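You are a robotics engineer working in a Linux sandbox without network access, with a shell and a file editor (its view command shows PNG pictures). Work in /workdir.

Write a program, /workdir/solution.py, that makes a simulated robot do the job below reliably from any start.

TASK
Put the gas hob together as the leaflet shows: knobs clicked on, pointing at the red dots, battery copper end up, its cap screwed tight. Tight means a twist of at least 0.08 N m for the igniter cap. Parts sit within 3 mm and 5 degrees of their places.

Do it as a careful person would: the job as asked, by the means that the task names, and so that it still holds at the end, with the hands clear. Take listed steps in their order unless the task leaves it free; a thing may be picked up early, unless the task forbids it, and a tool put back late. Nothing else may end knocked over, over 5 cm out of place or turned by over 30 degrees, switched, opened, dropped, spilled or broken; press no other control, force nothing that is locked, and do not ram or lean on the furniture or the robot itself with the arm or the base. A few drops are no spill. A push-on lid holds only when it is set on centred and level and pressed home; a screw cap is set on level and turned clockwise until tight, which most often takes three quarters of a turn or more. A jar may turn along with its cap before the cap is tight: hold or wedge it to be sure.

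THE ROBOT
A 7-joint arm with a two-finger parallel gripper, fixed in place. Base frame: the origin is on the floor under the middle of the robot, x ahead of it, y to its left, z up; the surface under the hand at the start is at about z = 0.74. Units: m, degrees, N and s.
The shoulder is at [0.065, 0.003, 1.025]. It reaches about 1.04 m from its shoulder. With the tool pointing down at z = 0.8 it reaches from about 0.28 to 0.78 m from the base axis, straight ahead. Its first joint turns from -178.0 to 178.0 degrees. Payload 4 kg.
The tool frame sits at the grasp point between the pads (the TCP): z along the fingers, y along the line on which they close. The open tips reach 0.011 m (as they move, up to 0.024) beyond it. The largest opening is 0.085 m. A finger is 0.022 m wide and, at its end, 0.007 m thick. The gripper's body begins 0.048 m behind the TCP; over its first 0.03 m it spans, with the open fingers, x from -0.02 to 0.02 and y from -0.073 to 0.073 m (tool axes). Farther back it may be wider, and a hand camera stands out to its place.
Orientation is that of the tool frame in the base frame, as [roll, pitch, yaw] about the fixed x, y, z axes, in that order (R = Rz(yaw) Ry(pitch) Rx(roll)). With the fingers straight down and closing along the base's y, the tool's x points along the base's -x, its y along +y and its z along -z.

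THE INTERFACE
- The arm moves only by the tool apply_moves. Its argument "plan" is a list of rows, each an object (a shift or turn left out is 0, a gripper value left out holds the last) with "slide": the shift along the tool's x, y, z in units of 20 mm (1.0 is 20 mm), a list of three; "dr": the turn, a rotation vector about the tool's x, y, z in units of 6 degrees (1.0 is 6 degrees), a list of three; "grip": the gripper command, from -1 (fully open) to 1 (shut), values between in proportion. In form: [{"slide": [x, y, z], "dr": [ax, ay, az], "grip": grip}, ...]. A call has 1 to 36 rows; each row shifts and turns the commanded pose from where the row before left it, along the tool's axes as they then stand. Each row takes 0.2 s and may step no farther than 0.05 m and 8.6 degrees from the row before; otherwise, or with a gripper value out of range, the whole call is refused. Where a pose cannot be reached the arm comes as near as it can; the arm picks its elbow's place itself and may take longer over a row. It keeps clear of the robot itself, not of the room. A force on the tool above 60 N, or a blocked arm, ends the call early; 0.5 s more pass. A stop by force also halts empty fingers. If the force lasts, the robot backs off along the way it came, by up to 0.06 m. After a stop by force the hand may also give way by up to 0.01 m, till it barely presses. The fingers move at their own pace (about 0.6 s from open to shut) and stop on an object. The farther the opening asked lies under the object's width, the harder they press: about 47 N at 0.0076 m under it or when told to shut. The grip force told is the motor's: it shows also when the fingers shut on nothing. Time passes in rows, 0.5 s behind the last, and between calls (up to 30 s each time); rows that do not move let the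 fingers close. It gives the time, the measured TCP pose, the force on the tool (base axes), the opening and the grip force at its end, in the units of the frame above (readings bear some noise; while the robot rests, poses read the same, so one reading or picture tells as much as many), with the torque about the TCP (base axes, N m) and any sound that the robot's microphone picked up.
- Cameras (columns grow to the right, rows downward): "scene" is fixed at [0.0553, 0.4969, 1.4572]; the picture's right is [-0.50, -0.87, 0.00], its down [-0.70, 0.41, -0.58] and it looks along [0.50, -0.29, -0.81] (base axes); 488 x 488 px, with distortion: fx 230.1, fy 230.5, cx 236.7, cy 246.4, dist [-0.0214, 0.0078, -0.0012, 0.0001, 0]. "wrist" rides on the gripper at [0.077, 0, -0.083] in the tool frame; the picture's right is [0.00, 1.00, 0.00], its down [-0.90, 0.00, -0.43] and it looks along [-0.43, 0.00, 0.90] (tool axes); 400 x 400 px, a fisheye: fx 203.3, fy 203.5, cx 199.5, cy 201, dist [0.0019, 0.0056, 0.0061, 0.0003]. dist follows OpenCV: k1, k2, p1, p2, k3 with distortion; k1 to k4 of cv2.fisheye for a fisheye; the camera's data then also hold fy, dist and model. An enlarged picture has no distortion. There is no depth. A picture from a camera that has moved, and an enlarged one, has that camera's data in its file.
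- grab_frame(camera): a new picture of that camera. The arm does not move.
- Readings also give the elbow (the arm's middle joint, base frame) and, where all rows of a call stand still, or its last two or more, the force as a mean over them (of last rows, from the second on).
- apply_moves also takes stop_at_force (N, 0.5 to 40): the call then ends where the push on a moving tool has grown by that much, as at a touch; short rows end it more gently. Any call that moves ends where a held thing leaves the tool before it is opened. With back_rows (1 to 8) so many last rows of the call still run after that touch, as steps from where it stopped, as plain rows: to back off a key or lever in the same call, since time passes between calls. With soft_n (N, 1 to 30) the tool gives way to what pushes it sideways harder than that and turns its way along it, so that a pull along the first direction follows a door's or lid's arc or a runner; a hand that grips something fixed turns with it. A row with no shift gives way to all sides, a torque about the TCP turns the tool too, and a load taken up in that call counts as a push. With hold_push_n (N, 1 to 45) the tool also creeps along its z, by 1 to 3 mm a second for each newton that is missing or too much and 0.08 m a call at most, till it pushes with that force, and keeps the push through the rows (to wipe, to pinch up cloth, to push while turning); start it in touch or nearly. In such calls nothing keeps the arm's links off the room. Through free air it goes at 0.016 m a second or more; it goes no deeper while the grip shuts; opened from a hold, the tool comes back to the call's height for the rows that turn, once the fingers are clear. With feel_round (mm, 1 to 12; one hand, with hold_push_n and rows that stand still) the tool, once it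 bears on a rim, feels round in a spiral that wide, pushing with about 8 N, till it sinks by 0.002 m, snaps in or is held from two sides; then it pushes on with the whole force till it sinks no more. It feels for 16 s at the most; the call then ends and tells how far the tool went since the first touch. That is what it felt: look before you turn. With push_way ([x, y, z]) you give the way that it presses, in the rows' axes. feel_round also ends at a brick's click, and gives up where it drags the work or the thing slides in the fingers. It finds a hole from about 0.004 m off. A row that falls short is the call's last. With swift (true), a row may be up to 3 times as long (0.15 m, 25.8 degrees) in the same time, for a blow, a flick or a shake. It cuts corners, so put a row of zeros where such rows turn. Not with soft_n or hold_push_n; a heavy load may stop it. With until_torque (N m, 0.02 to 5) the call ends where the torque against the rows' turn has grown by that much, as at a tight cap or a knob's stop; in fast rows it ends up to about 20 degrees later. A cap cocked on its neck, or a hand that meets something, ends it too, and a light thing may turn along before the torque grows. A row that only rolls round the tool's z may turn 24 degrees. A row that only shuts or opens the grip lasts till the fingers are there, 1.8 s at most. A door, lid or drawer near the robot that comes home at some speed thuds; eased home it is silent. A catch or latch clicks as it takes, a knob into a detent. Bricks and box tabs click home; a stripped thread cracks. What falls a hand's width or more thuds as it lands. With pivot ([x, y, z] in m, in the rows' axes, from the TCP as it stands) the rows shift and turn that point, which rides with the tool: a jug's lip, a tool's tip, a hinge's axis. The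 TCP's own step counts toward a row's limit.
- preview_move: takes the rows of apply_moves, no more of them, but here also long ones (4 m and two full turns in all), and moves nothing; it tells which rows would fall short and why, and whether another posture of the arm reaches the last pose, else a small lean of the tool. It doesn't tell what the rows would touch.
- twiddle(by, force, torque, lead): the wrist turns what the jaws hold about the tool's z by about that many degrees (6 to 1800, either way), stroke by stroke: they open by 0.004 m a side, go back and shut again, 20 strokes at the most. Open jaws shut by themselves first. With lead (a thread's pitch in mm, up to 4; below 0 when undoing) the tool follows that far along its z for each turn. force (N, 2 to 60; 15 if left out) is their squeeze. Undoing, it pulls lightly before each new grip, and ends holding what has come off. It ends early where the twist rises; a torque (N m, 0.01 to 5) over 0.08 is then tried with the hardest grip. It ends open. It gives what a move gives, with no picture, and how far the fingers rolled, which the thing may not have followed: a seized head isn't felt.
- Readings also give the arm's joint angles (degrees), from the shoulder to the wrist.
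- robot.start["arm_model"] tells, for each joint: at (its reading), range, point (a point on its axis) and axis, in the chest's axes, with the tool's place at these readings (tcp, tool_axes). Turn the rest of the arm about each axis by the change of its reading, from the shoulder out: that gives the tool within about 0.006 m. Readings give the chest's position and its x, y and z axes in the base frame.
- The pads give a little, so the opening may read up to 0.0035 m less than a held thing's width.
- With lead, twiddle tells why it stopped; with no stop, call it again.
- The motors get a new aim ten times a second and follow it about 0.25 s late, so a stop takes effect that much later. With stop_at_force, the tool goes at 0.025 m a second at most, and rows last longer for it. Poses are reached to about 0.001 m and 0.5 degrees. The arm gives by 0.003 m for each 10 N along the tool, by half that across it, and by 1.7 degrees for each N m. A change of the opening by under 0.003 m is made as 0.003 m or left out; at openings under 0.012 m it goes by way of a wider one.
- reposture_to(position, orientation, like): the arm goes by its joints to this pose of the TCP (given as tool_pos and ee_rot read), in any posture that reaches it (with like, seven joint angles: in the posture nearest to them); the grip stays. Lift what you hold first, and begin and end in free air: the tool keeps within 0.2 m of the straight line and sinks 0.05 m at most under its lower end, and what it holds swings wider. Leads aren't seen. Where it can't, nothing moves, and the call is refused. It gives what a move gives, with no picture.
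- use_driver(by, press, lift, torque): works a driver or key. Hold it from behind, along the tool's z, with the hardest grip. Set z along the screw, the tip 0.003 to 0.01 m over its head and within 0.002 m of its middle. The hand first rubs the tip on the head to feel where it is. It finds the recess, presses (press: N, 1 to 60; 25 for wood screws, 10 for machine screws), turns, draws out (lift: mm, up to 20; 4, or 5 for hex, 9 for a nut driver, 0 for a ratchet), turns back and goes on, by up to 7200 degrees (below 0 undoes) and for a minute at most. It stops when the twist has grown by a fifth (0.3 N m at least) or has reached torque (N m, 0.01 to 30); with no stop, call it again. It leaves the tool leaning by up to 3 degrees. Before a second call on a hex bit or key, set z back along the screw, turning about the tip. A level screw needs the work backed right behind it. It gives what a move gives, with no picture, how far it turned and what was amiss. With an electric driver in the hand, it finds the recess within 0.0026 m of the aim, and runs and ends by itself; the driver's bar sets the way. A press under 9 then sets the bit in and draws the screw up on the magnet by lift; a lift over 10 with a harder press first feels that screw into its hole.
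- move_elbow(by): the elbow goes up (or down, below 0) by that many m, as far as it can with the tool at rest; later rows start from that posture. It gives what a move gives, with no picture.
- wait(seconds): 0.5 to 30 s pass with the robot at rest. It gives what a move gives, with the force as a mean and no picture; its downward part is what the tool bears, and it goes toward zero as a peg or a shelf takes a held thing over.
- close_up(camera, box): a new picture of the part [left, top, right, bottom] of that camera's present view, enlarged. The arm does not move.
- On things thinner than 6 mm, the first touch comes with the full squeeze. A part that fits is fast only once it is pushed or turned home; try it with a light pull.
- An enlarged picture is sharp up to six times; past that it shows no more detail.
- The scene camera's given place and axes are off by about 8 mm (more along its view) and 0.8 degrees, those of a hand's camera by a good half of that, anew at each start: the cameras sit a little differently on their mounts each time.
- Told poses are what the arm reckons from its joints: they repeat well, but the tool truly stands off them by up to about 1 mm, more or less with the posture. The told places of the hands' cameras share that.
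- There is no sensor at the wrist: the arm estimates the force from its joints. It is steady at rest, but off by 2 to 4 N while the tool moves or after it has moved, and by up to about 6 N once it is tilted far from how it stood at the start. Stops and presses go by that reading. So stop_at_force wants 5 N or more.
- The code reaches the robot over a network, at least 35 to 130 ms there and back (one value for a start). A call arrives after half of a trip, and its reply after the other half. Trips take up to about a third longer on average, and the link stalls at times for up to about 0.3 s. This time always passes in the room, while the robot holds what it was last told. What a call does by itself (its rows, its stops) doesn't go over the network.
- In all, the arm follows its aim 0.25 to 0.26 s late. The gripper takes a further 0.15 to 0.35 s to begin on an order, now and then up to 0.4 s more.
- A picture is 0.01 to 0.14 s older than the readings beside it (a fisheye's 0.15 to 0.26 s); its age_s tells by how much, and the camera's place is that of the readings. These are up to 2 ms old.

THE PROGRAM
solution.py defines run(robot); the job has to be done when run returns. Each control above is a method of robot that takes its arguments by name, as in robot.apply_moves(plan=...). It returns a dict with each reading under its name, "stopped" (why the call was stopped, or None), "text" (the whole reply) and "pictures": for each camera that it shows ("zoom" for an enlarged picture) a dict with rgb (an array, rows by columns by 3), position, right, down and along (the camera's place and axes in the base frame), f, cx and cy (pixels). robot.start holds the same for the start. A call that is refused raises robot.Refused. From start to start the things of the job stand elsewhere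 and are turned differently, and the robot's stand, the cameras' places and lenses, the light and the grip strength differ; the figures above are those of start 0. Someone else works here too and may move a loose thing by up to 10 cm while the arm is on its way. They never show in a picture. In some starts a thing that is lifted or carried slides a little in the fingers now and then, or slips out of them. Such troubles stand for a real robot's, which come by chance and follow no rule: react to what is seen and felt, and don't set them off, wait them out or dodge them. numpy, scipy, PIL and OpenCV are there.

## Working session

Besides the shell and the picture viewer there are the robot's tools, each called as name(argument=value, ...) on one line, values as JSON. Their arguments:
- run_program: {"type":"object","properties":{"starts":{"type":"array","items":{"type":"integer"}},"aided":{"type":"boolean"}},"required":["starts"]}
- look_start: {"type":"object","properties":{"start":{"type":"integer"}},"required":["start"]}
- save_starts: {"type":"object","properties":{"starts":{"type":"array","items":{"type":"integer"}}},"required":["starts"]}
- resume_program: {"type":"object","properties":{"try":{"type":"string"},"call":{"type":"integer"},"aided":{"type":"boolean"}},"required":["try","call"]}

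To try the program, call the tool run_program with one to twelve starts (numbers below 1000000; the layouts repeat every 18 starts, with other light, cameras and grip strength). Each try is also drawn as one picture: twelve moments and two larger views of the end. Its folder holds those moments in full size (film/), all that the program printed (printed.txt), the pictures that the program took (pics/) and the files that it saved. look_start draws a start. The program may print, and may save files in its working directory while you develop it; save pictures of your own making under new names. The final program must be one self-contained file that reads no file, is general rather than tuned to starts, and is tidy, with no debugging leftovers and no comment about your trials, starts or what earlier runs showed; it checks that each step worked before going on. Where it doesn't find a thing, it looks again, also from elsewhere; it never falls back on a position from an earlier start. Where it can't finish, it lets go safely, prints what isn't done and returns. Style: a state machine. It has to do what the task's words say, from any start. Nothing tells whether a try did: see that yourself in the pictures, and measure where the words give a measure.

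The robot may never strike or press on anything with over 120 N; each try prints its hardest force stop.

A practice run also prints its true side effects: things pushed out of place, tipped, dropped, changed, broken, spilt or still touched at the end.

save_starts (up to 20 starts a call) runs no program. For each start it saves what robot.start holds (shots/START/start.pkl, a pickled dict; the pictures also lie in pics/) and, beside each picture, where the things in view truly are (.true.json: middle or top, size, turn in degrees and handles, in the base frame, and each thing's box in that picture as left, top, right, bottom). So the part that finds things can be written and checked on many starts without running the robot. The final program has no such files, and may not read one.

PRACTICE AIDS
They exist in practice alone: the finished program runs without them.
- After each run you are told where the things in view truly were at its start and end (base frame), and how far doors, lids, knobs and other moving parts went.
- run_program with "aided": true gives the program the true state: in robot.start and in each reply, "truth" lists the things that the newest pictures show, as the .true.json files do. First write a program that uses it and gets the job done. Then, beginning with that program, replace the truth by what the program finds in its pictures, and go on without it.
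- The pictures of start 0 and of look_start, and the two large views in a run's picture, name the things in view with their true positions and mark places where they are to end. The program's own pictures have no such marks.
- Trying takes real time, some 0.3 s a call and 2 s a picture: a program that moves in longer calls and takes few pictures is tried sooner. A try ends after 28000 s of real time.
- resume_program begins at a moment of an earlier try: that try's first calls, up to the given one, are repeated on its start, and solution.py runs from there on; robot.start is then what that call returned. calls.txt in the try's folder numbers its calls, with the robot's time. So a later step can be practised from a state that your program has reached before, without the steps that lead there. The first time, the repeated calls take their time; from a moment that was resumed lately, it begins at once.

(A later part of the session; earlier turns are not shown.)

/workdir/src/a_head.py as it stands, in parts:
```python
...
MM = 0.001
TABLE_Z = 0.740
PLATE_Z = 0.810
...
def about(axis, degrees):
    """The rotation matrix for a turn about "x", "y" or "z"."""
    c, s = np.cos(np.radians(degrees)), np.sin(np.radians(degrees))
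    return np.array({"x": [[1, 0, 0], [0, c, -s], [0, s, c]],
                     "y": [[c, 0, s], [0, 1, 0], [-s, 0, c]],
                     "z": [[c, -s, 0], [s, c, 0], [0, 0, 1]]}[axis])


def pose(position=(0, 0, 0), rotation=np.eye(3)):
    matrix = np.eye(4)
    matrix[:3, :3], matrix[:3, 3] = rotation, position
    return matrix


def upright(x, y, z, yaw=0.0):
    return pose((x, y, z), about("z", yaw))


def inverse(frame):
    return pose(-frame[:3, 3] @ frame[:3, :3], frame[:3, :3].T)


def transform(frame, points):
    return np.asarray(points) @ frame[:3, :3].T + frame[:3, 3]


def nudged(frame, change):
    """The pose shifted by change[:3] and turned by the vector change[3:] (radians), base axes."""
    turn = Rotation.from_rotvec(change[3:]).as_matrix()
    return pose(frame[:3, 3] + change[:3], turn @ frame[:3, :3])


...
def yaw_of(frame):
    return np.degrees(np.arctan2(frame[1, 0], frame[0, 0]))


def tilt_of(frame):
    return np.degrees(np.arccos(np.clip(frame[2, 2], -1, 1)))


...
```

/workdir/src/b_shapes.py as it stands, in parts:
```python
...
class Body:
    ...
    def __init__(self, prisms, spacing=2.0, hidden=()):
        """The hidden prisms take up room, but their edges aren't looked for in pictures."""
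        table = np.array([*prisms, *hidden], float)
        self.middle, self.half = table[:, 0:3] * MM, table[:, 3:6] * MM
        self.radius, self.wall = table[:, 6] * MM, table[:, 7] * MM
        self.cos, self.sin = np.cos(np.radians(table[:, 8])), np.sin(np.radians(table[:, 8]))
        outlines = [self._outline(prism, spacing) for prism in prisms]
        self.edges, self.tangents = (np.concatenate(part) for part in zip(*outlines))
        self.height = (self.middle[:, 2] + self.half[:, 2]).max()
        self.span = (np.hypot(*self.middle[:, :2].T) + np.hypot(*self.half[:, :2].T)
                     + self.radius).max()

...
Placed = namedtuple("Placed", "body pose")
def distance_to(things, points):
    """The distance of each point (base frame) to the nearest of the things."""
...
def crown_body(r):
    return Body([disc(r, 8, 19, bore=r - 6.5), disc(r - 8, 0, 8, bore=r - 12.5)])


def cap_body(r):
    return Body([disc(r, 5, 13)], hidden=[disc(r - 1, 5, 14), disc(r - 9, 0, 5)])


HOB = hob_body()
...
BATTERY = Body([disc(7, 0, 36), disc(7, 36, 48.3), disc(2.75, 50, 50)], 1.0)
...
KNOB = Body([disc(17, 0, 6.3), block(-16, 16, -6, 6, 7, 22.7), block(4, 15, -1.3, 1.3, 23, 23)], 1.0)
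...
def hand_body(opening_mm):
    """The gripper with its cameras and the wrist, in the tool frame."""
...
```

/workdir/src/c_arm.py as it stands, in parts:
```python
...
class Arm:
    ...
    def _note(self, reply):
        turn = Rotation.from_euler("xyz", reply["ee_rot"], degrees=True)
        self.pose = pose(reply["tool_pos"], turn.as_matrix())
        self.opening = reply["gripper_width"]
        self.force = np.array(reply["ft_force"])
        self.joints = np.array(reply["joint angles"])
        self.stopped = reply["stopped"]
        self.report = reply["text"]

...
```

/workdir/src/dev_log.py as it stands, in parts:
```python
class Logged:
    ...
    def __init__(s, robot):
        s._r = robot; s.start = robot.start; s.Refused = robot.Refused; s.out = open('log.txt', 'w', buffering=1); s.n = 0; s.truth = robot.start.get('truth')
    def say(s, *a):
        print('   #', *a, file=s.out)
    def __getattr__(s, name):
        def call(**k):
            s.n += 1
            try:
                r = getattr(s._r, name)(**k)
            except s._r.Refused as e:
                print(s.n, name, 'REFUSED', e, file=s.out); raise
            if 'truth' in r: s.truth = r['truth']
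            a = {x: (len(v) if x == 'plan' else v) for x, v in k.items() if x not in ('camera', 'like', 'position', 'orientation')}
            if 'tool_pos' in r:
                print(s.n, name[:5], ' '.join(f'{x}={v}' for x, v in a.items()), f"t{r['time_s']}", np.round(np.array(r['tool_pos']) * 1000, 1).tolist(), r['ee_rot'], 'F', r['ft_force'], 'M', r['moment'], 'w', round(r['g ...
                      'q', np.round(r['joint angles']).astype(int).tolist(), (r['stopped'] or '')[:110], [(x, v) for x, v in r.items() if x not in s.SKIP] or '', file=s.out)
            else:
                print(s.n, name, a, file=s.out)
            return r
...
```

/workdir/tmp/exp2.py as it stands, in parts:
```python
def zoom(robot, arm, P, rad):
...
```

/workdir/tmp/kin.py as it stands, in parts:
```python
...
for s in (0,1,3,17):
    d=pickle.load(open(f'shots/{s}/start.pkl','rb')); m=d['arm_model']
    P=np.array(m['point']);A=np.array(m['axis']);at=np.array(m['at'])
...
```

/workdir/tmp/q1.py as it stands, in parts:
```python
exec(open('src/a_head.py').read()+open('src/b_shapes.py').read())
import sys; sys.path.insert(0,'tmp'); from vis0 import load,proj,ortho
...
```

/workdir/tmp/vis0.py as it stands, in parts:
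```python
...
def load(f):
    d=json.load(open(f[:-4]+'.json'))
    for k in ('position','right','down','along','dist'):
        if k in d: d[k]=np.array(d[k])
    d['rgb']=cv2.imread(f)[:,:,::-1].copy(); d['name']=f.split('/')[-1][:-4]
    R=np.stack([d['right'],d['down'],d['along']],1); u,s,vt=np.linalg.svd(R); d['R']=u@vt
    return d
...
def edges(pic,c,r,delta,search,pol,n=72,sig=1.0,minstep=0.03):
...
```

View /workdir/tmp/m.png

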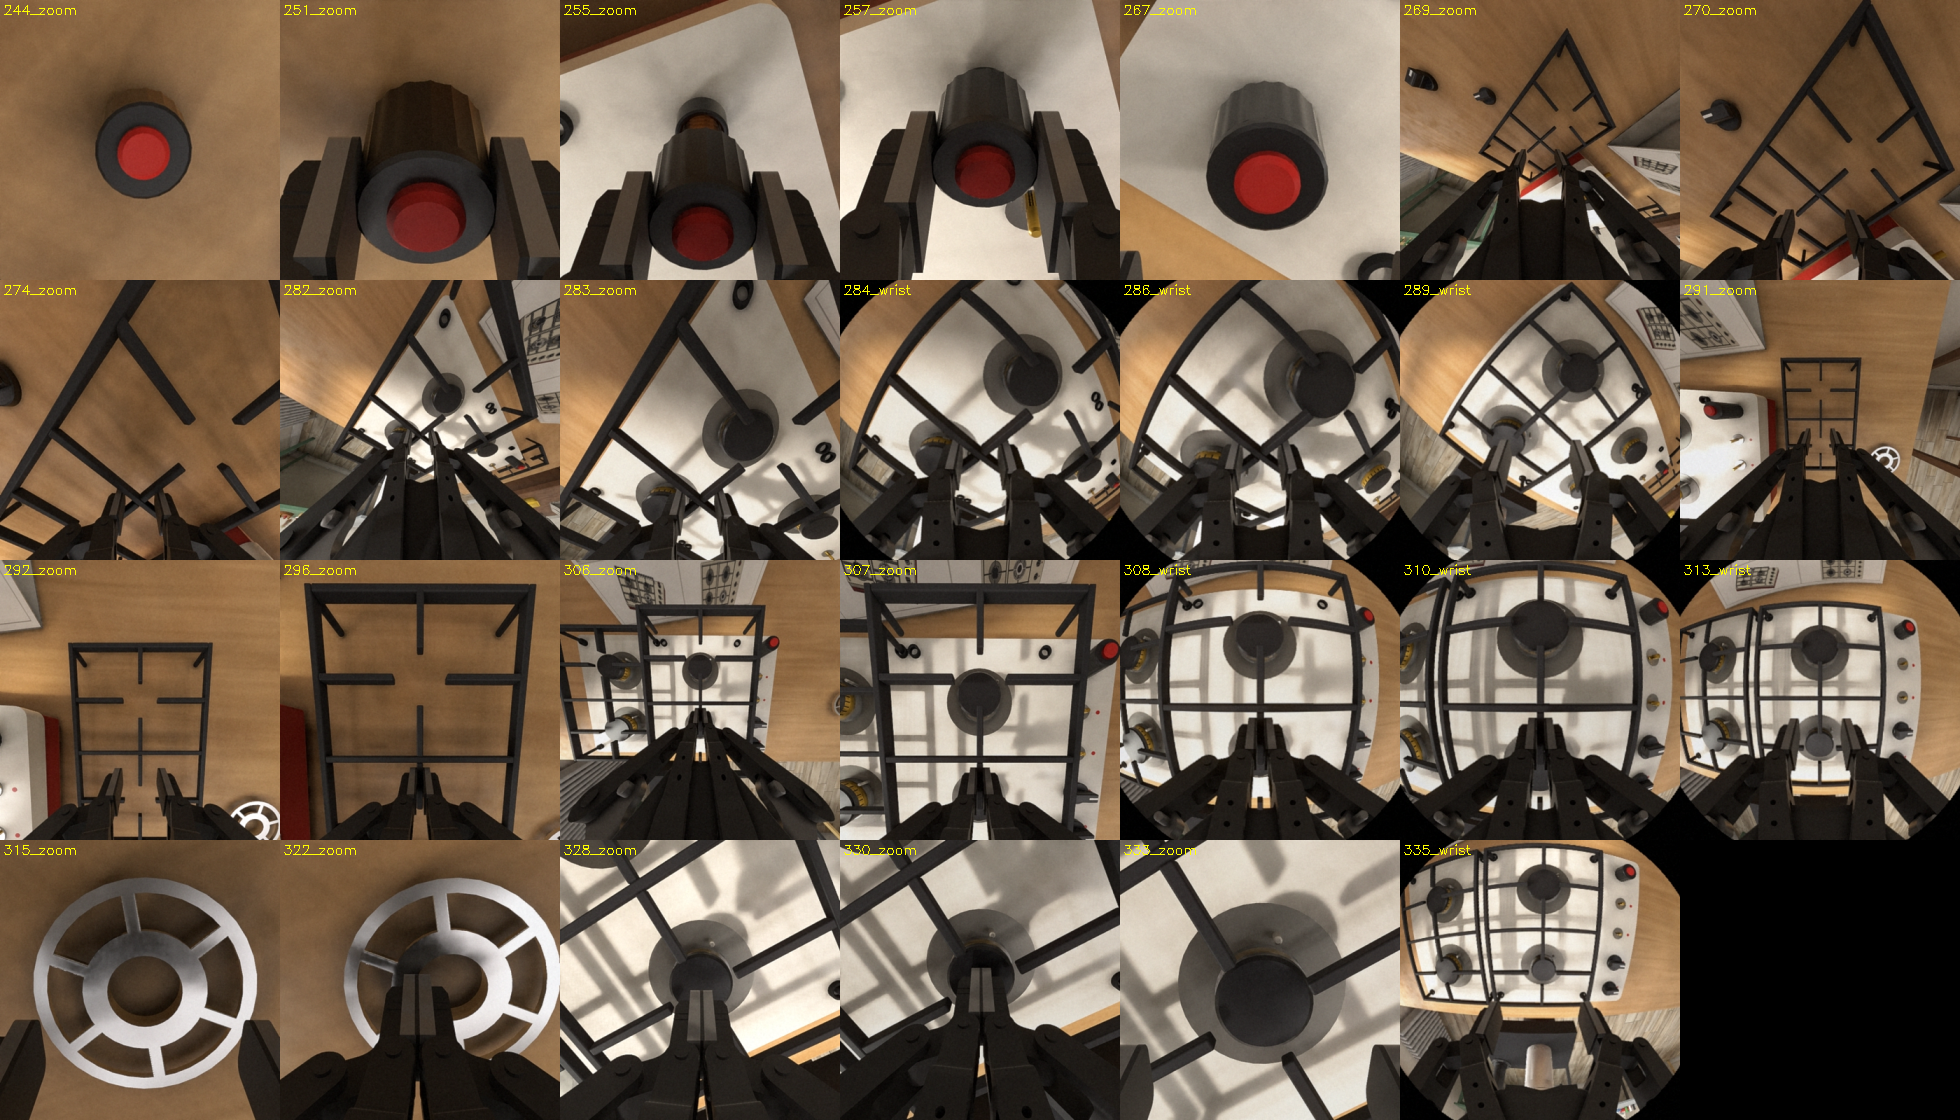

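```bash
cd /workdir
cat > tmp/q2.py <<'E'
exec(open('src/a_head.py').read()+open('src/b_shapes.py').read())
import pickle
np.set_printoptions(precision=4,suppress=True,linewidth=170)
ims=[]
for s in range(18):
    d=pickle.load(open(f'shots/{s}/start.pkl','rb')); w=d['pictures']['wrist']
    T=pose(d['tool_pos'],Rotation.from_euler('xyz',d['ee_rot'],degrees=True).as_matrix())
    C=pose(w['position'],np.column_stack([w['right'],w['down'],w['along']])); M=inverse(T)@C
    print(s,M[:3,3],M[:3,2],M[:3,0],w['f'],w['cx'],w['cy'],w['rgb'].shape)
    c=d['pictures']['scene']
    X,Y=np.meshgrid(np.arange(1.1,0.05,-0.004),np.arange(1.0,-1.0,-0.004),indexing='ij')
    P=np.stack([X,Y,X*0+0.74],-1)-c['position']; q=np.stack([P@c['right'],P@c['down']],-1)/(P@c['along'])[...,None]
    r2=(q**2).sum(-1,keepdims=True); k=c['dist']; q=q*(1+k[0]*r2+k[1]*r2*r2)
    uv=(q*[c['f'],c['fy']]+[c['cx'],c['cy']]).astype(np.float32)
    im=cv2.remap(c['rgb'][:,:,::-1].copy(),uv[...,0],uv[...,1],1)
    for v in np.arange(0.2,1.1,0.2): im[int((1.1-v)/0.004),::3]=(255,255,0)
    for v in np.arange(-0.8,1,0.2): im[::3,int((1-v)/0.004)]=(255,255,0)
    cv2.putText(im,str(s),(3,16),0,0.6,(0,255,255),2); ims.append(im)
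cv2.imwrite('tmp/m.png',np.vstack([np.hstack(ims[i:i+3]) for i in range(0,18,3)]))
E
python3 tmp/q2.py
```

```text
0 [ 0.0763 -0.0001 -0.083 ] [-0.4307  0.001   0.9026] [ 0.0012  1.     -0.0005] 203.3 199.5 201.0 (400, 400, 3)
1 [ 0.0771 -0.0003 -0.0834] [-0.4304 -0.0024  0.9026] [-0.0016  1.      0.0018] 203.3 199.5 201.0 (400, 400, 3)
2 [ 0.0774 -0.0006 -0.083 ] [-0.4309  0.002   0.9024] [ 0.0008  1.     -0.0018] 203.3 199.5 201.0 (400, 400, 3)
3 [ 0.0774  0.0004 -0.083 ] [-0.4285 -0.0004  0.9035] [-0.0005  1.      0.0002] 203.3 199.5 201.0 (400, 400, 3)
4 [ 0.0779  0.     -0.0829] [-0.4316 -0.0009  0.9021] [-0.0013  1.      0.0003] 203.3 199.5 201.0 (400, 400, 3)
5 [ 0.0774  0.0003 -0.083 ] [-0.4298  0.0004  0.903 ] [-0.0006  1.     -0.0008] 203.3 199.5 201.0 (400, 400, 3)
6 [ 0.0773 -0.0005 -0.0834] [-0.429   0.0009  0.9034] [-0.0003  1.     -0.0011] 203.3 199.5 201.0 (400, 400, 3)
7 [ 0.0761 -0.0002 -0.0834] [-0.4299  0.0022  0.9029] [ 0.0001  1.     -0.0024] 203.3 199.5 201.0 (400, 400, 3)
8 [ 0.0773  0.0007 -0.0831] [-0.4289  0.0013  0.9034] [ 0.0008  1.     -0.0011] 203.3 199.5 201.0 (400, 400, 3)
9 [ 0.0764  0.0007 -0.0831] [-0.4313 -0.0026  0.9022] [-0.001   1.      0.0024] 203.3 199.5 201.0 (400, 400, 3)
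10 [ 0.0763 -0.0004 -0.0835] [-0.431  -0.0012  0.9023] [-0.0001  1.      0.0013] 203.3 199.5 201.0 (400, 400, 3)
11 [ 0.0777 -0.0007 -0.0833] [-0.43   -0.      0.9028] [0.001  1.     0.0005] 203.3 199.5 201.0 (400, 400, 3)
12 [ 0.0774  0.0004 -0.0832] [-0.4302 -0.0003  0.9027] [-0.0021  1.     -0.0006] 203.3 199.5 201.0 (400, 400, 3)
13 [ 0.0772 -0.0007 -0.0832] [-0.4304 -0.0013  0.9027] [-0.0012  1.      0.0008] 203.3 199.5 201.0 (400, 400, 3)
14 [ 0.0763  0.0002 -0.0835] [-0.4307 -0.0004  0.9025] [0.     1.     0.0005] 203.3 199.5 201.0 (400, 400, 3)
15 [ 0.0775  0.0004 -0.0829] [-0.4299  0.0004  0.903 ] [ 0.0004  1.     -0.0003] 203.3 199.5 201.0 (400, 400, 3)
16 [ 0.0775 -0.0005 -0.0832] [-0.43    0.0003  0.9029] [-0.0011  1.     -0.0007] 203.3 199.5 201.0 (400, 400, 3)
17 [ 0.0766  0.0006 -0.083 ] [-0.431  -0.0025  0.9023] [-0.0021  1.      0.0017] 203.3 199.5 201.0 (400, 400, 3)
```

View /workdir/tmp/m.png

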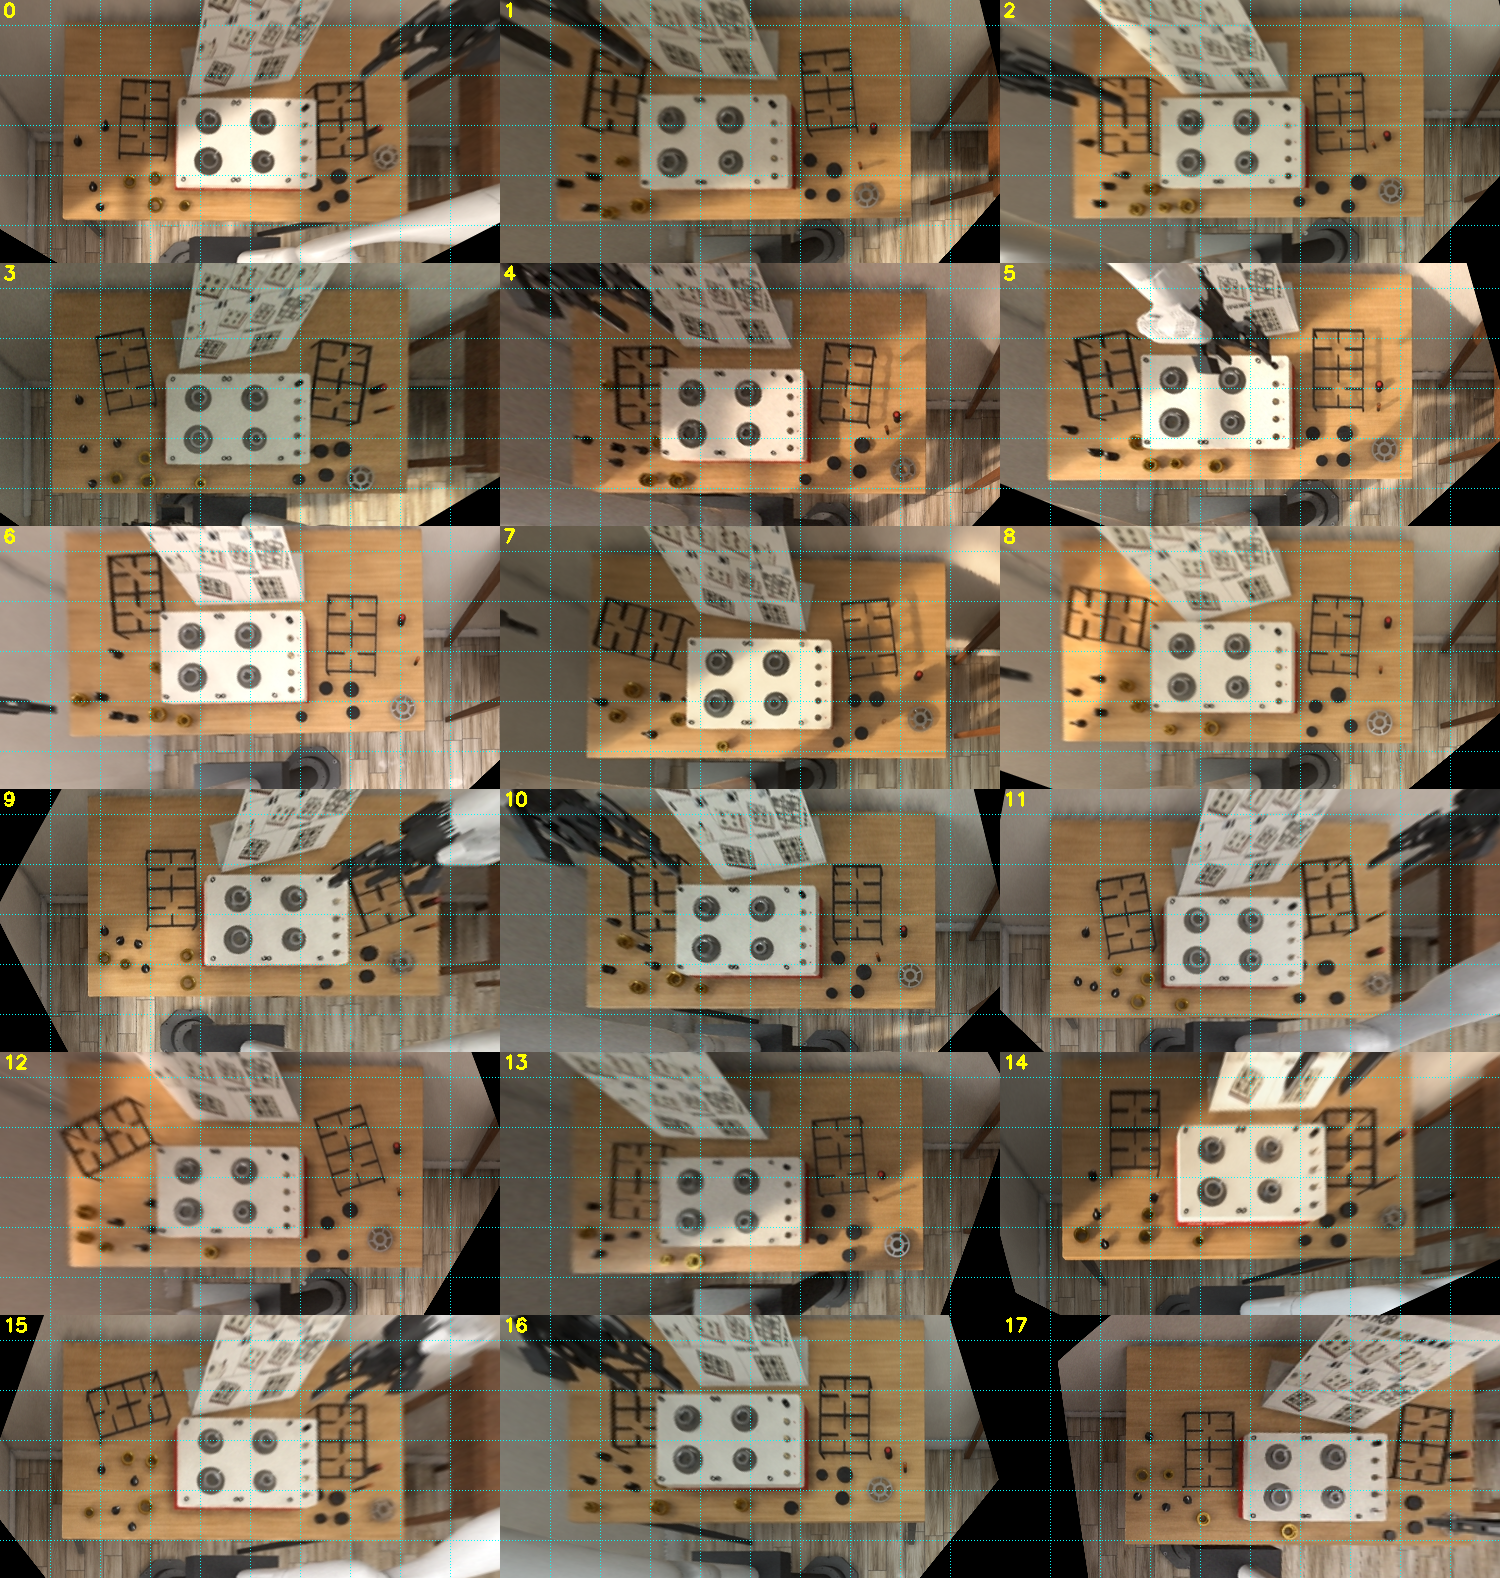

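```bash
cd /workdir && cat > tmp/q3.py <<'E'
exec(open('src/a_head.py').read())
import re,json,glob,ast
np.set_printoptions(precision=2,suppress=True,linewidth=170)
fs=sorted(glob.glob('runs/012_start0/pics/*zoom.json')); k=0
for l in open('runs/012_start0/log.txt'):
    m=re.search(r't[\d.]+ (\[.*?\]) (\[.*?\])',l)
    if m: T=pose(np.array(ast.literal_eval(m[1]))/1000,Rotation.from_euler('xyz',ast.literal_eval(m[2]),degrees=True).as_matrix())
    if 'close_up' in l:
        w=json.load(open(fs[k])); k+=1
        C=pose(w['position'],np.column_stack([w['right'],w['down'],w['along']])); M=inverse(T)@C
        if k<22: print(k,M[:3,3]*1000,np.degrees(M[:3,2][:2]),np.degrees(M[0,0]),T[:3,3]*1000)
E
python3 tmp/q3.py
```

```text
1 [ 77.    0.5 -83.4] [-24.62  -0.01] -0.008102846845417946 [282.3 377.8 816.7]
2 [ 77.29   0.36 -83.36] [-24.64   0.01] 0.08390319353783252 [282.5 377.7 768.1]
3 [ 77.64  -0.28 -83.24] [-24.64   0.1 ] 0.10213171637308945 [427.3 194.8 870.3]
4 [ 77.36  -0.15 -83.04] [-24.66   0.02] -0.014023312833373405 [427.7 194.6 840.2]
5 [ 77.36  -0.43 -82.94] [-24.65   0.  ] -0.005880527714845106 [427.  194.3 890.5]
6 [ 77.44   0.22 -83.33] [-24.68   0.02] 0.07561002574422555 [375.9 481.5 819.9]
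7 [ 77.29   0.5  -83.2 ] [-24.68  -0.05] 0.0027649761774178713 [374.8 480.8 770.2]
8 [ 77.59  -0.39 -83.26] [-24.67   0.1 ] 0.052994146969042755 [573.1 195.2 872.2]
9 [ 77.23  -0.6  -83.2 ] [-24.69  -0.01] 0.00504948442888799 [573.2 194.9 845.1]
10 [ 77.3   -0.25 -82.96] [-24.71   0.01] 0.004499434420869362 [573.5 194.7 896.3]
11 [ 77.42   0.22 -83.47] [-24.65   0.02] 0.04172795738808827 [388.5 379.6 819.3]
12 [ 77.15   0.63 -83.36] [-24.68  -0.05] 0.0029922570330511585 [388.  378.6 770.5]
13 [ 77.56  -0.25 -83.47] [-24.65   0.03] 0.02676430435699976 [573.9  -5.1 871.3]
14 [ 77.35  -0.18 -83.17] [-24.62   0.03] 0.0024165043763127118 [573.3  -5.2 847.6]
15 [ 77.35  -0.59 -83.1 ] [-24.66   0.08] 0.0781216155323315 [573.3  -5.3 898.1]
16 [ 77.49   0.42 -83.41] [-24.62  -0.03] 0.041293675303951935 [281.  263.  821.6]
17 [ 77.37   0.44 -83.07] [-24.68   0.01] 0.03483363885132354 [281.6 263.  770.8]
18 [ 77.36  -0.57 -83.17] [-24.7    0.01] -0.022999098441707715 [427.   -5.4 873.8]
19 [ 77.57  -0.22 -83.2 ] [-24.66   0.05] -0.0027649761774178713 [426.7  -5.5 842.6]
20 [ 77.57  -0.64 -83.56] [-24.7  -0. ] 0.04452558979272329 [427.2  -5.3 892.9]
21 [ 77.27  -0.57 -82.93] [-24.67   0.05] 0.00046119546111996694 [ 407.3 -358.6  812.7]
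```

```bash
cd /workdir
cat > src/d_vision.py <<'E'


# ---------------------------------------------------------------- seeing

FAINTEST_EDGE = 0.02
Fit = namedtuple("Fit", "pose support shown mount_change")


def edge_field(rgb):
    """For each pixel the squared colour slope as a complex number, so that its sign drops out.

    Changes of tint count more than changes of brightness, which shadows also make.
    """
    smooth, level = cv2.GaussianBlur(rgb, (0, 0), 1), cv2.GaussianBlur(rgb, (0, 0), 5) + 20
    slope = (cv2.Sobel(smooth, -1, 1, 0) + 1j * cv2.Sobel(smooth, -1, 0, 1)) / (8 * level)
    grey = slope.mean(axis=2)
    return grey ** 2 + 9 * ((slope - grey[..., None]) ** 2).mean(axis=2)


def sample(image, pixels):
    """The image's values at a 2-d array of pixels, each given as column + 1j * row."""
    if np.iscomplexobj(image):
        return sample(image.real, pixels) + 1j * sample(image.imag, pixels)
    return cv2.remap(np.ascontiguousarray(image, np.float32), pixels.real.astype(np.float32),
                     pixels.imag.astype(np.float32), cv2.INTER_CUBIC, None, cv2.BORDER_REPLICATE)


class View:
    """An enlarged picture of the hand's camera, and where camera and hand were."""

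    def __init__(self, picture, camera, hand):
        self.rgb = np.asarray(picture["rgb"], np.float32)
        self.focal, self.centre = picture["f"], complex(picture["cx"], picture["cy"])
        self.camera, self.hand = camera, hand
        self.field = edge_field(self.rgb)

    def project(self, points, mount_change=np.eye(4)):
        local = transform(inverse(self.camera @ mount_change), points)
        depth = np.maximum(local[..., 2], MM)
        return self.centre + self.focal * (local[..., 0] + 1j * local[..., 1]) / depth

    def contains(self, pixels):
        rows, columns = self.field.shape
        return (abs(pixels.real - columns / 2) < columns / 2 - 4) & (abs(pixels.imag - rows / 2) < rows / 2 - 4)

    def pixel_size(self, point):
        return max(transform(inverse(self.camera), point)[2], 0.05) / self.focal

    def sees(self, points, things, margin):
        """Whether the way from each point to the camera stays clear of the things."""
        toward = self.camera[:3, 3] - points
        toward /= np.linalg.norm(toward, axis=1, keepdims=True)
        steps = np.r_[0.8, 1.6, 2.5:30:2, 30:130:4] * MM
        return distance_to(things, points[:, None] + toward[:, None] * steps[:, None]).min(axis=1) > margin

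    def edges_of(self, thing, others=()):
        """The numbers of the thing's edge points that show, and their share of all that could."""
        points = transform(thing.pose, thing.body.edges)
        framed = np.flatnonzero(self.contains(self.project(points)))
        chosen = framed[::len(framed) // 500 + 1]
        facing = chosen[self.sees(points[chosen], [thing], -0.15 * MM)]
        shown = facing[self.sees(points[facing], [self.hand, *others], 0.7 * MM)]
        return shown, len(framed) / len(points) * len(shown) / max(len(facing), 1)

    def outline(self, thing, chosen, mount_change=np.eye(4)):
        """The pixels of the chosen edge points, and the edges' unit normals there."""
        points, tangents = thing.body.edges[chosen], thing.body.tangents[chosen]
        pixels = self.project(transform(thing.pose, points), mount_change)
        along = self.project(transform(thing.pose, points + tangents * 0.1 * MM), mount_change) - pixels
        return pixels, 1j * along / np.maximum(abs(along), 1e-9)

    def nearest_edges(self, pixels, normals, reach):
        """How far along each normal (pixels) a like-directed edge lies; nan where none does."""
        offsets = np.linspace(-reach, reach, 2 * int(2 * reach) + 1)
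        field = sample(self.field, pixels[:, None] + normals[:, None] * offsets)
        strength = np.sqrt(np.maximum((field * normals[:, None].conj() ** 2).real, 0))
        left, middle, right = strength[:, :-2], strength[:, 1:-1], strength[:, 2:]
        peaks = (middle >= left) & (middle > right) & (middle > FAINTEST_EDGE)
        best = np.argmax(peaks * np.sqrt(middle) * (1 - 0.6 * abs(offsets[1:-1]) / reach), axis=1)
        left, middle, right, found = (a[np.arange(len(best)), best] for a in (left, middle, right, peaks))
        between_samples = (right - left) / np.maximum(4 * middle - 2 * left - 2 * right, 1e-9)
        return np.where(found, offsets[best + 1] + between_samples * (offsets[1] - offsets[0]), np.nan)

    def colour_at(self, points):
        return np.median(sample(self.rgb, self.project(np.atleast_2d(points))[None])[0], axis=0)


def freedom(shift=0.0, lift=0.0, tilt=0.0, yaw=0.0):
    """How far a pose may be off, as six spreads (given in millimetres and degrees)."""
    return np.r_[np.array([shift, shift, lift]) * MM, np.radians([tilt, tilt, yaw])]


def align(views, thing, spread, others=(), reach=3 * MM, mount_spread=np.zeros(6)):
    """Moves a thing's model (and, if it is free, the camera's mount) onto the pictures' edges.

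    The support is the share of the shown edge points that then have an edge at their place.
    """
    spreads = np.r_[spread, mount_spread]
    free = np.eye(12)[spreads > 0]
    state = np.zeros(len(free))
    chosen, shown = zip(*(view.edges_of(thing, others) for view in views))
    pairs = [(view, points) for view, points in zip(views, chosen) if len(points) > 10]
    if not pairs:
        return Fit(thing.pose, 0.0, 0.0, np.eye(4))
    sizes = [view.pixel_size(transform(thing.pose, thing.body.edges[points]).mean(axis=0))
             for view, points in pairs]
    noise = np.concatenate([np.full(len(points), max(0.25 * MM / size, 0.5))
                            for (_, points), size in zip(pairs, sizes)])

    def poses(state):
        change = state @ free * spreads
        return nudged(thing.pose, change[:6]), nudged(np.eye(4), change[6:])

    def outlines(state):
        moved, mount_change = poses(state)
        return [view.outline(Placed(thing.body, moved), points, mount_change) for view, points in pairs]

    def gaps(outlines, reach):
        return np.concatenate([view.nearest_edges(*outline, max(reach / size, 2.0)) for (view, _),
                               outline, size in zip(pairs, outlines, sizes)]) / noise

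    for reach in np.geomspace(reach, 0.7 * MM, 6):
        now = outlines(state)
        wanted = gaps(now, reach)
        found = np.isfinite(wanted)
        pixels, normals = np.concatenate(now, axis=1)
        moves = [np.concatenate(outlines(state + step), axis=1)[0] - pixels for step in 0.01 * np.eye(len(free))]
        slopes = ((np.array(moves) * normals.conj()).real / (0.01 * noise)).T[found]
        step = np.zeros(len(free))
        for softness in (reach / (0.7 * MM) * 2.0 ** -np.arange(3)).clip(min=1.0).repeat(2):
            weights = 20 * len(pairs) / len(noise) / (1 + ((wanted[found] - slopes @ step) / softness) ** 2)
            step = np.linalg.solve(slopes.T * weights @ slopes + np.eye(len(free)),
                                   slopes.T * weights @ wanted[found] - state)
        state += step
    moved, mount_change = poses(state)
    return Fit(moved, np.mean(abs(gaps(outlines(state), 0.7 * MM)) < 2), max(shown), mount_change)


def candidates(view, body, face, period, window, half_width, least_score):
    """Upright poses round the window's pose at which the edges of the body's face stand out.

    The face is the height of a level face; its edges repeat after the period (0: it is round).
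    """
    top = window[:3, 3] + (0, 0, face)
    pitch = max(view.pixel_size(top), body.span / 80, half_width / 200, 0.5 * MM)
    steps = np.arange(-half_width, half_width, pitch)
    grid = top + np.stack([*np.meshgrid(steps, steps), np.zeros((len(steps),) * 2)], axis=-1)
    pixels = view.project(grid)
    framed = view.contains(pixels).astype(np.float32)
    fineness = pitch / view.pixel_size(top)
    field = edge_field(sample(cv2.GaussianBlur(view.rgb, (0, 0), 0.4 * fineness), pixels).clip(0))
    field *= framed / (abs(field) + 4 * FAINTEST_EDGE ** 2)

    on_face = abs(body.edges[:, 2] - face) < 1.8 * MM
    points, tangents = (array[on_face, :2] @ (1, 1j) for array in (body.edges, body.tangents))
    radius = int(abs(points).max() / pitch) + 2
    yaws = np.arange(0, period, np.degrees(1.5 / radius)) if period else [0.0]
    best, best_yaw = np.zeros(framed.shape), np.zeros(framed.shape)
    for yaw in yaws:
        turn = np.exp(1j * np.radians(yaw))
        cells = tuple(np.rint(part + radius).astype(int) for part in
                      ((points * turn / pitch).imag, (points * turn / pitch).real))
        stencil = np.zeros((2 * radius + 1,) * 2, np.complex64)
        np.add.at(stencil, cells, -(tangents * turn) ** 2)
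        real, imaginary, seen = (cv2.filter2D(a, -1, b, borderType=cv2.BORDER_CONSTANT) for a, b in (
            (field.real, stencil.real), (field.imag, stencil.imag), (framed, abs(stencil))))
        score = (real + imaginary) / np.maximum(seen, 0.7 * abs(stencil).sum())
        best_yaw[score > best] = yaw
        best = np.maximum(best, score)
    peaks = np.argwhere((best == ndimage.maximum_filter(best, radius)) & (best > least_score))
    peaks = sorted(map(tuple, peaks), key=lambda cell: -best[cell])
    return [upright(*grid[cell][:2], window[2, 3], best_yaw[cell]) for cell in peaks[:6]]


class Eye:
    """The hand's camera."""

    def __init__(self, robot, arm):
        self.robot, self.arm = robot, arm
        self.lens = robot.start["pictures"]["wrist"]
        axes = np.column_stack([self.lens[axis] for axis in ("right", "down", "along")])
        self.mount = inverse(arm.pose) @ pose(self.lens["position"], Rotation.from_matrix(axes).as_matrix())

    def look(self, *spots):
        """An enlarged picture that takes in the spots, each a point and a level radius round it."""
        camera = self.arm.pose @ self.mount
        ring = np.array([about("z", angle)[0] for angle in range(0, 360, 20)])
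        local = transform(inverse(camera), np.concatenate([point + radius * ring for point, radius in spots]))
        aside = np.maximum(np.hypot(*local[:, :2].T), 1e-9)
        pixels = (self.lens["f"] * local[:, :2] * (np.arctan2(aside, local[:, 2]) / aside)[:, None]
                  + (self.lens["cx"], self.lens["cy"]))
        size = len(self.lens["rgb"])
        low, high = pixels.min(axis=0).clip(0, size), pixels.max(axis=0).clip(0, size)
        half = max((high - low).max() / 2, size / 12)
        middle = ((low + high) / 2).clip(half, size - half)
        reply = self.robot.close_up(camera="wrist", box=[int(v) for v in (*middle - half, *middle + half)])
        hand = Placed(hand_body(round(self.arm.opening / MM)), self.arm.pose)
        return View(reply["pictures"]["zoom"], camera, hand)
E
python3 - <<'E'
s=open('/workdir/src/dev_log.py').read()
s=s.replace("s.truth = robot.start.get('truth')\n","s.truth = robot.start.get('truth'); s.views = open('views.jsonl', 'w', buffering=1); s.last = robot.start; s.tag = ''\n")
s=s.replace("            if 'tool_pos' in r:\n","            if name == 'close_up':\n                import json; print(json.dumps([s.n, s.tag, s.last['tool_pos'], s.last['ee_rot'], s.last['gripper_width']]), file=s.views)\n            if 'tool_pos' in r:\n                s.last = r\n")
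s=s.replace("(r['stopped'] or '')[:110], [(x, v) for x, v in r.items() if x not in s.SKIP] or ''","(r['stopped'] or '')[:60], [(x[:20], str(v)[:110]) for x, v in r.items() if x not in s.SKIP and not x.startswith('stopped in')] or ''")
open('/workdir/src/dev_log.py','w').write(s)
E
cat > tmp/off.py <<'E'
# offline helpers
import glob,json,re,ast,os,time,sys
exec(''.join(open(f).read() for f in sorted(glob.glob('/workdir/src/[a-z]_*.py'))))
np.set_printoptions(precision=4,suppress=True,linewidth=170)
def T_of(p,r): return pose(p,Rotation.from_euler('xyz',r,degrees=True).as_matrix())
def nominal():
    a=np.radians(25.5); return pose([0.077,0,-0.083],np.column_stack([[0,1,0],[-np.cos(a),0,-np.sin(a)],[-np.sin(a),0,np.cos(a)]]))
def records(run):
    fs=sorted(glob.glob(run+'/pics/*zoom.json'),key=lambda f:int(os.path.basename(f).split('_')[0])); out=[]
    if os.path.exists(run+'/views.jsonl'):
        for l in open(run+'/views.jsonl'):
            n,tag,p,r,w=json.loads(l); out.append((n,tag,T_of(p,r),w))
    else:
        for l in open(run+'/log.txt'):
            m=re.search(r't[\d.]+ (\[.*?\]) (\[.*?\]).* w ([\d.]+) g',l)
            if m: T=T_of(np.array(ast.literal_eval(m[1]))/1000,ast.literal_eval(m[2])); w=float(m[3])/1000
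            if 'close_up' in l: out.append((int(l.split()[0]),'',T,w))
    return [(f,*o) for f,o in zip(fs[len(fs)-len(out):],out)]
def view_of(rec,mount):
    f,n,tag,T,w=rec; d=json.load(open(f)); d['rgb']=cv2.imread(f[:-5]+'.png')[:,:,::-1]
    v=View(d,T@mount,Placed(hand_body(round(w/MM)),T)); v.name=os.path.basename(f)[:-10]; v.tag=tag; v.n=n
    return v
def draw(v,things,others=(),text='',scale=1):
    im=cv2.resize(v.rgb[:,:,::-1].astype(np.uint8),None,fx=scale,fy=scale,interpolation=cv2.INTER_CUBIC)
    for t in things:
        ch,_=v.edges_of(t,[o for o in others if o is not t])
        if not len(ch): continue
        px,nr=v.outline(t,ch); size=v.pixel_size(t.pose[:3,3]); g=v.nearest_edges(px,nr,max(0.7*MM/size,2))
        for p,e in zip(px,g):
            cv2.circle(im,(int(round((p.real+.5)*scale-.5)),int(round((p.imag+.5)*scale-.5))),1 if size<0.3*MM or scale>1 else 0,(0,255,0) if abs(e)<max(.5*MM/size,1) else (255,0,255),-1)
    cv2.putText(im,v.name+' '+text,(3,14),0,0.5,(255,255,0),1)
    return im
def sheet(ims,cols,out='tmp/m.png',size=None):
    if size: ims=[cv2.resize(i,(size,size),interpolation=cv2.INTER_AREA) for i in ims]
    ims=list(ims)
    while len(ims)%cols: ims.append(np.zeros_like(ims[0]))
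    cv2.imwrite(out,np.vstack([np.hstack(ims[i:i+cols]) for i in range(0,len(ims),cols)]))
E
cat > tmp/t1.py <<'E'
exec(open('tmp/off.py').read())
d0=np.load('tmp/d0.npy'); M=nominal()@nudged(np.eye(4),d0)
R=records('runs/012_start0'); print(len(R))
hob=Placed(HOB,upright(0.5006,0.0496,PLATE_Z))
jobs=[(crown_body(30),(0.282,0.378),0,9.5,60),(crown_body(26),(0.375,0.481),0,9.5,52),None,(crown_body(21),(0.281,0.263),0,9.5,42),(cap_body(31),(0.407,-0.358),0,5.5,62),None,None,(cap_body(22),(0.287,-0.296),0,5.5,44),(BATTERY,(0.39,-0.442),0,38,14),(KNOB,(0.275,0.599),-63,9,12),(KNOB,(0.354,0.626),-180,9,12)]
ims=[];k=0
for j in jobs:
    rs=R[k:k+5]; k+=7 if j and j[0] is BATTERY else 5
    if not j: continue
    b,xy,yaw,tz,w=j; vs=[view_of(r,M) for r in rs]
    t=time.time(); f=align(vs[:1],Placed(b,upright(*xy,TABLE_Z,yaw)),freedom(3,1,0,5)); t=time.time()-t
    ims.append(draw(vs[0],[Placed(b,f.pose)],text=f'{f.support:.2f} {f.shown:.2f}'))
    held=inverse(vs[1].hand.pose)@f.pose
    h=align(vs[1:2],Placed(b,f.pose),freedom(2,2,3,3)); h1=inverse(vs[1].hand.pose)@h.pose
    g=align(vs[2:3],Placed(b,vs[2].hand.pose@held),freedom(2,2,3,3)); h2=inverse(vs[2].hand.pose)@g.pose
    H=align(vs[2:3],hob,freedom(2,1,0,0.1),[Placed(b,g.pose)])
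    ims.append(draw(vs[2],[Placed(b,g.pose)],text=f'{g.support:.2f} {g.shown:.2f}'))
    ims.append(draw(vs[2],[Placed(HOB,H.pose)],[Placed(b,g.pose)],text=f'{H.support:.2f} {H.shown:.2f}'))
    print(f'{t:.2f}s table',np.round((f.pose[:3,3]-[*xy,TABLE_Z])*1000,1),round(yaw_of(f.pose),1),'held',np.round(held[:3,3]*1000,1),np.round(h1[:3,3]*1000,1),np.round(h2[:3,3]*1000,1),'tilt',round(tilt_of(h.pose),1),round(tilt_of(g.pose),1),'hob',np.round((H.pose-hob.pose)[:3,3]*1000,1))
sheet(ims,6,size=330)
E
python3 tmp/t1.py
```

```text
57
0.01s table [ 0.5  0.8 -0.5] 0.0 held [ 0.7 -0.8 28.6] [-0.9 -0.8 28.4] [-1.4 -1.  29.1] tilt 2.4 1.4 hob [ 0.   0.4 -0.1]
0.02s table [-0.3 -0.3 -0.5] 0.0 held [-0.1  0.1 30.7] [-2.   0.4 31.8] [ 1.   0.3 31. ] tilt 1.9 2.1 hob [-0.3  0.3  1.1]
0.01s table [ 0.6 -0.6 -0.6] 0.0 held [-0.4  0.6 31.4] [-3.7  0.1 32.9] [-1.8  1.  31.3] tilt 0.2 0.3 hob [-1.4  0.3 -0.1]
0.01s table [-0.5 -0.5 -1.7] 0.0 held [-0.7  1.  26.3] [-1.6  0.1 26.4] [-1.2 -0.  25.9] tilt 2.6 1.7 hob [-0.8 -0.1 -0.2]
0.01s table [-0.8 -1.3 -0.7] 0.0 held [ 1.   1.  28.4] [ 0.4 -0.1 28.7] [ 0.7  0.1 29.1] tilt 2.0 2.2 hob [-0.7 -0.1 -0.1]
0.01s table [-1.4 -0.6  0.1] -0.0 held [-0.4  1.7 61. ] [-1.   0.9 61.4] [-0.3  0.8 60.2] tilt 0.4 0.4 hob [-0.5 -0.3  0.2]
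0.02s table [ 1.6  0.8 -0.2] -63.7 held [-0.2  1.7 32.8] [-3.1  0.4 34.9] [-1.5 -0.1 33.6] tilt 6.0 1.4 hob [-1.2 -0.6 -0.4]
0.02s table [0.9 0.5 0.4] -179.8 held [ 0.5 -0.1 33.1] [ 0.3 -0.  34.4] [ 0.1 -0.2 34.8] tilt 0.2 1.4 hob [-1.1 -1.4 -0.2]
```

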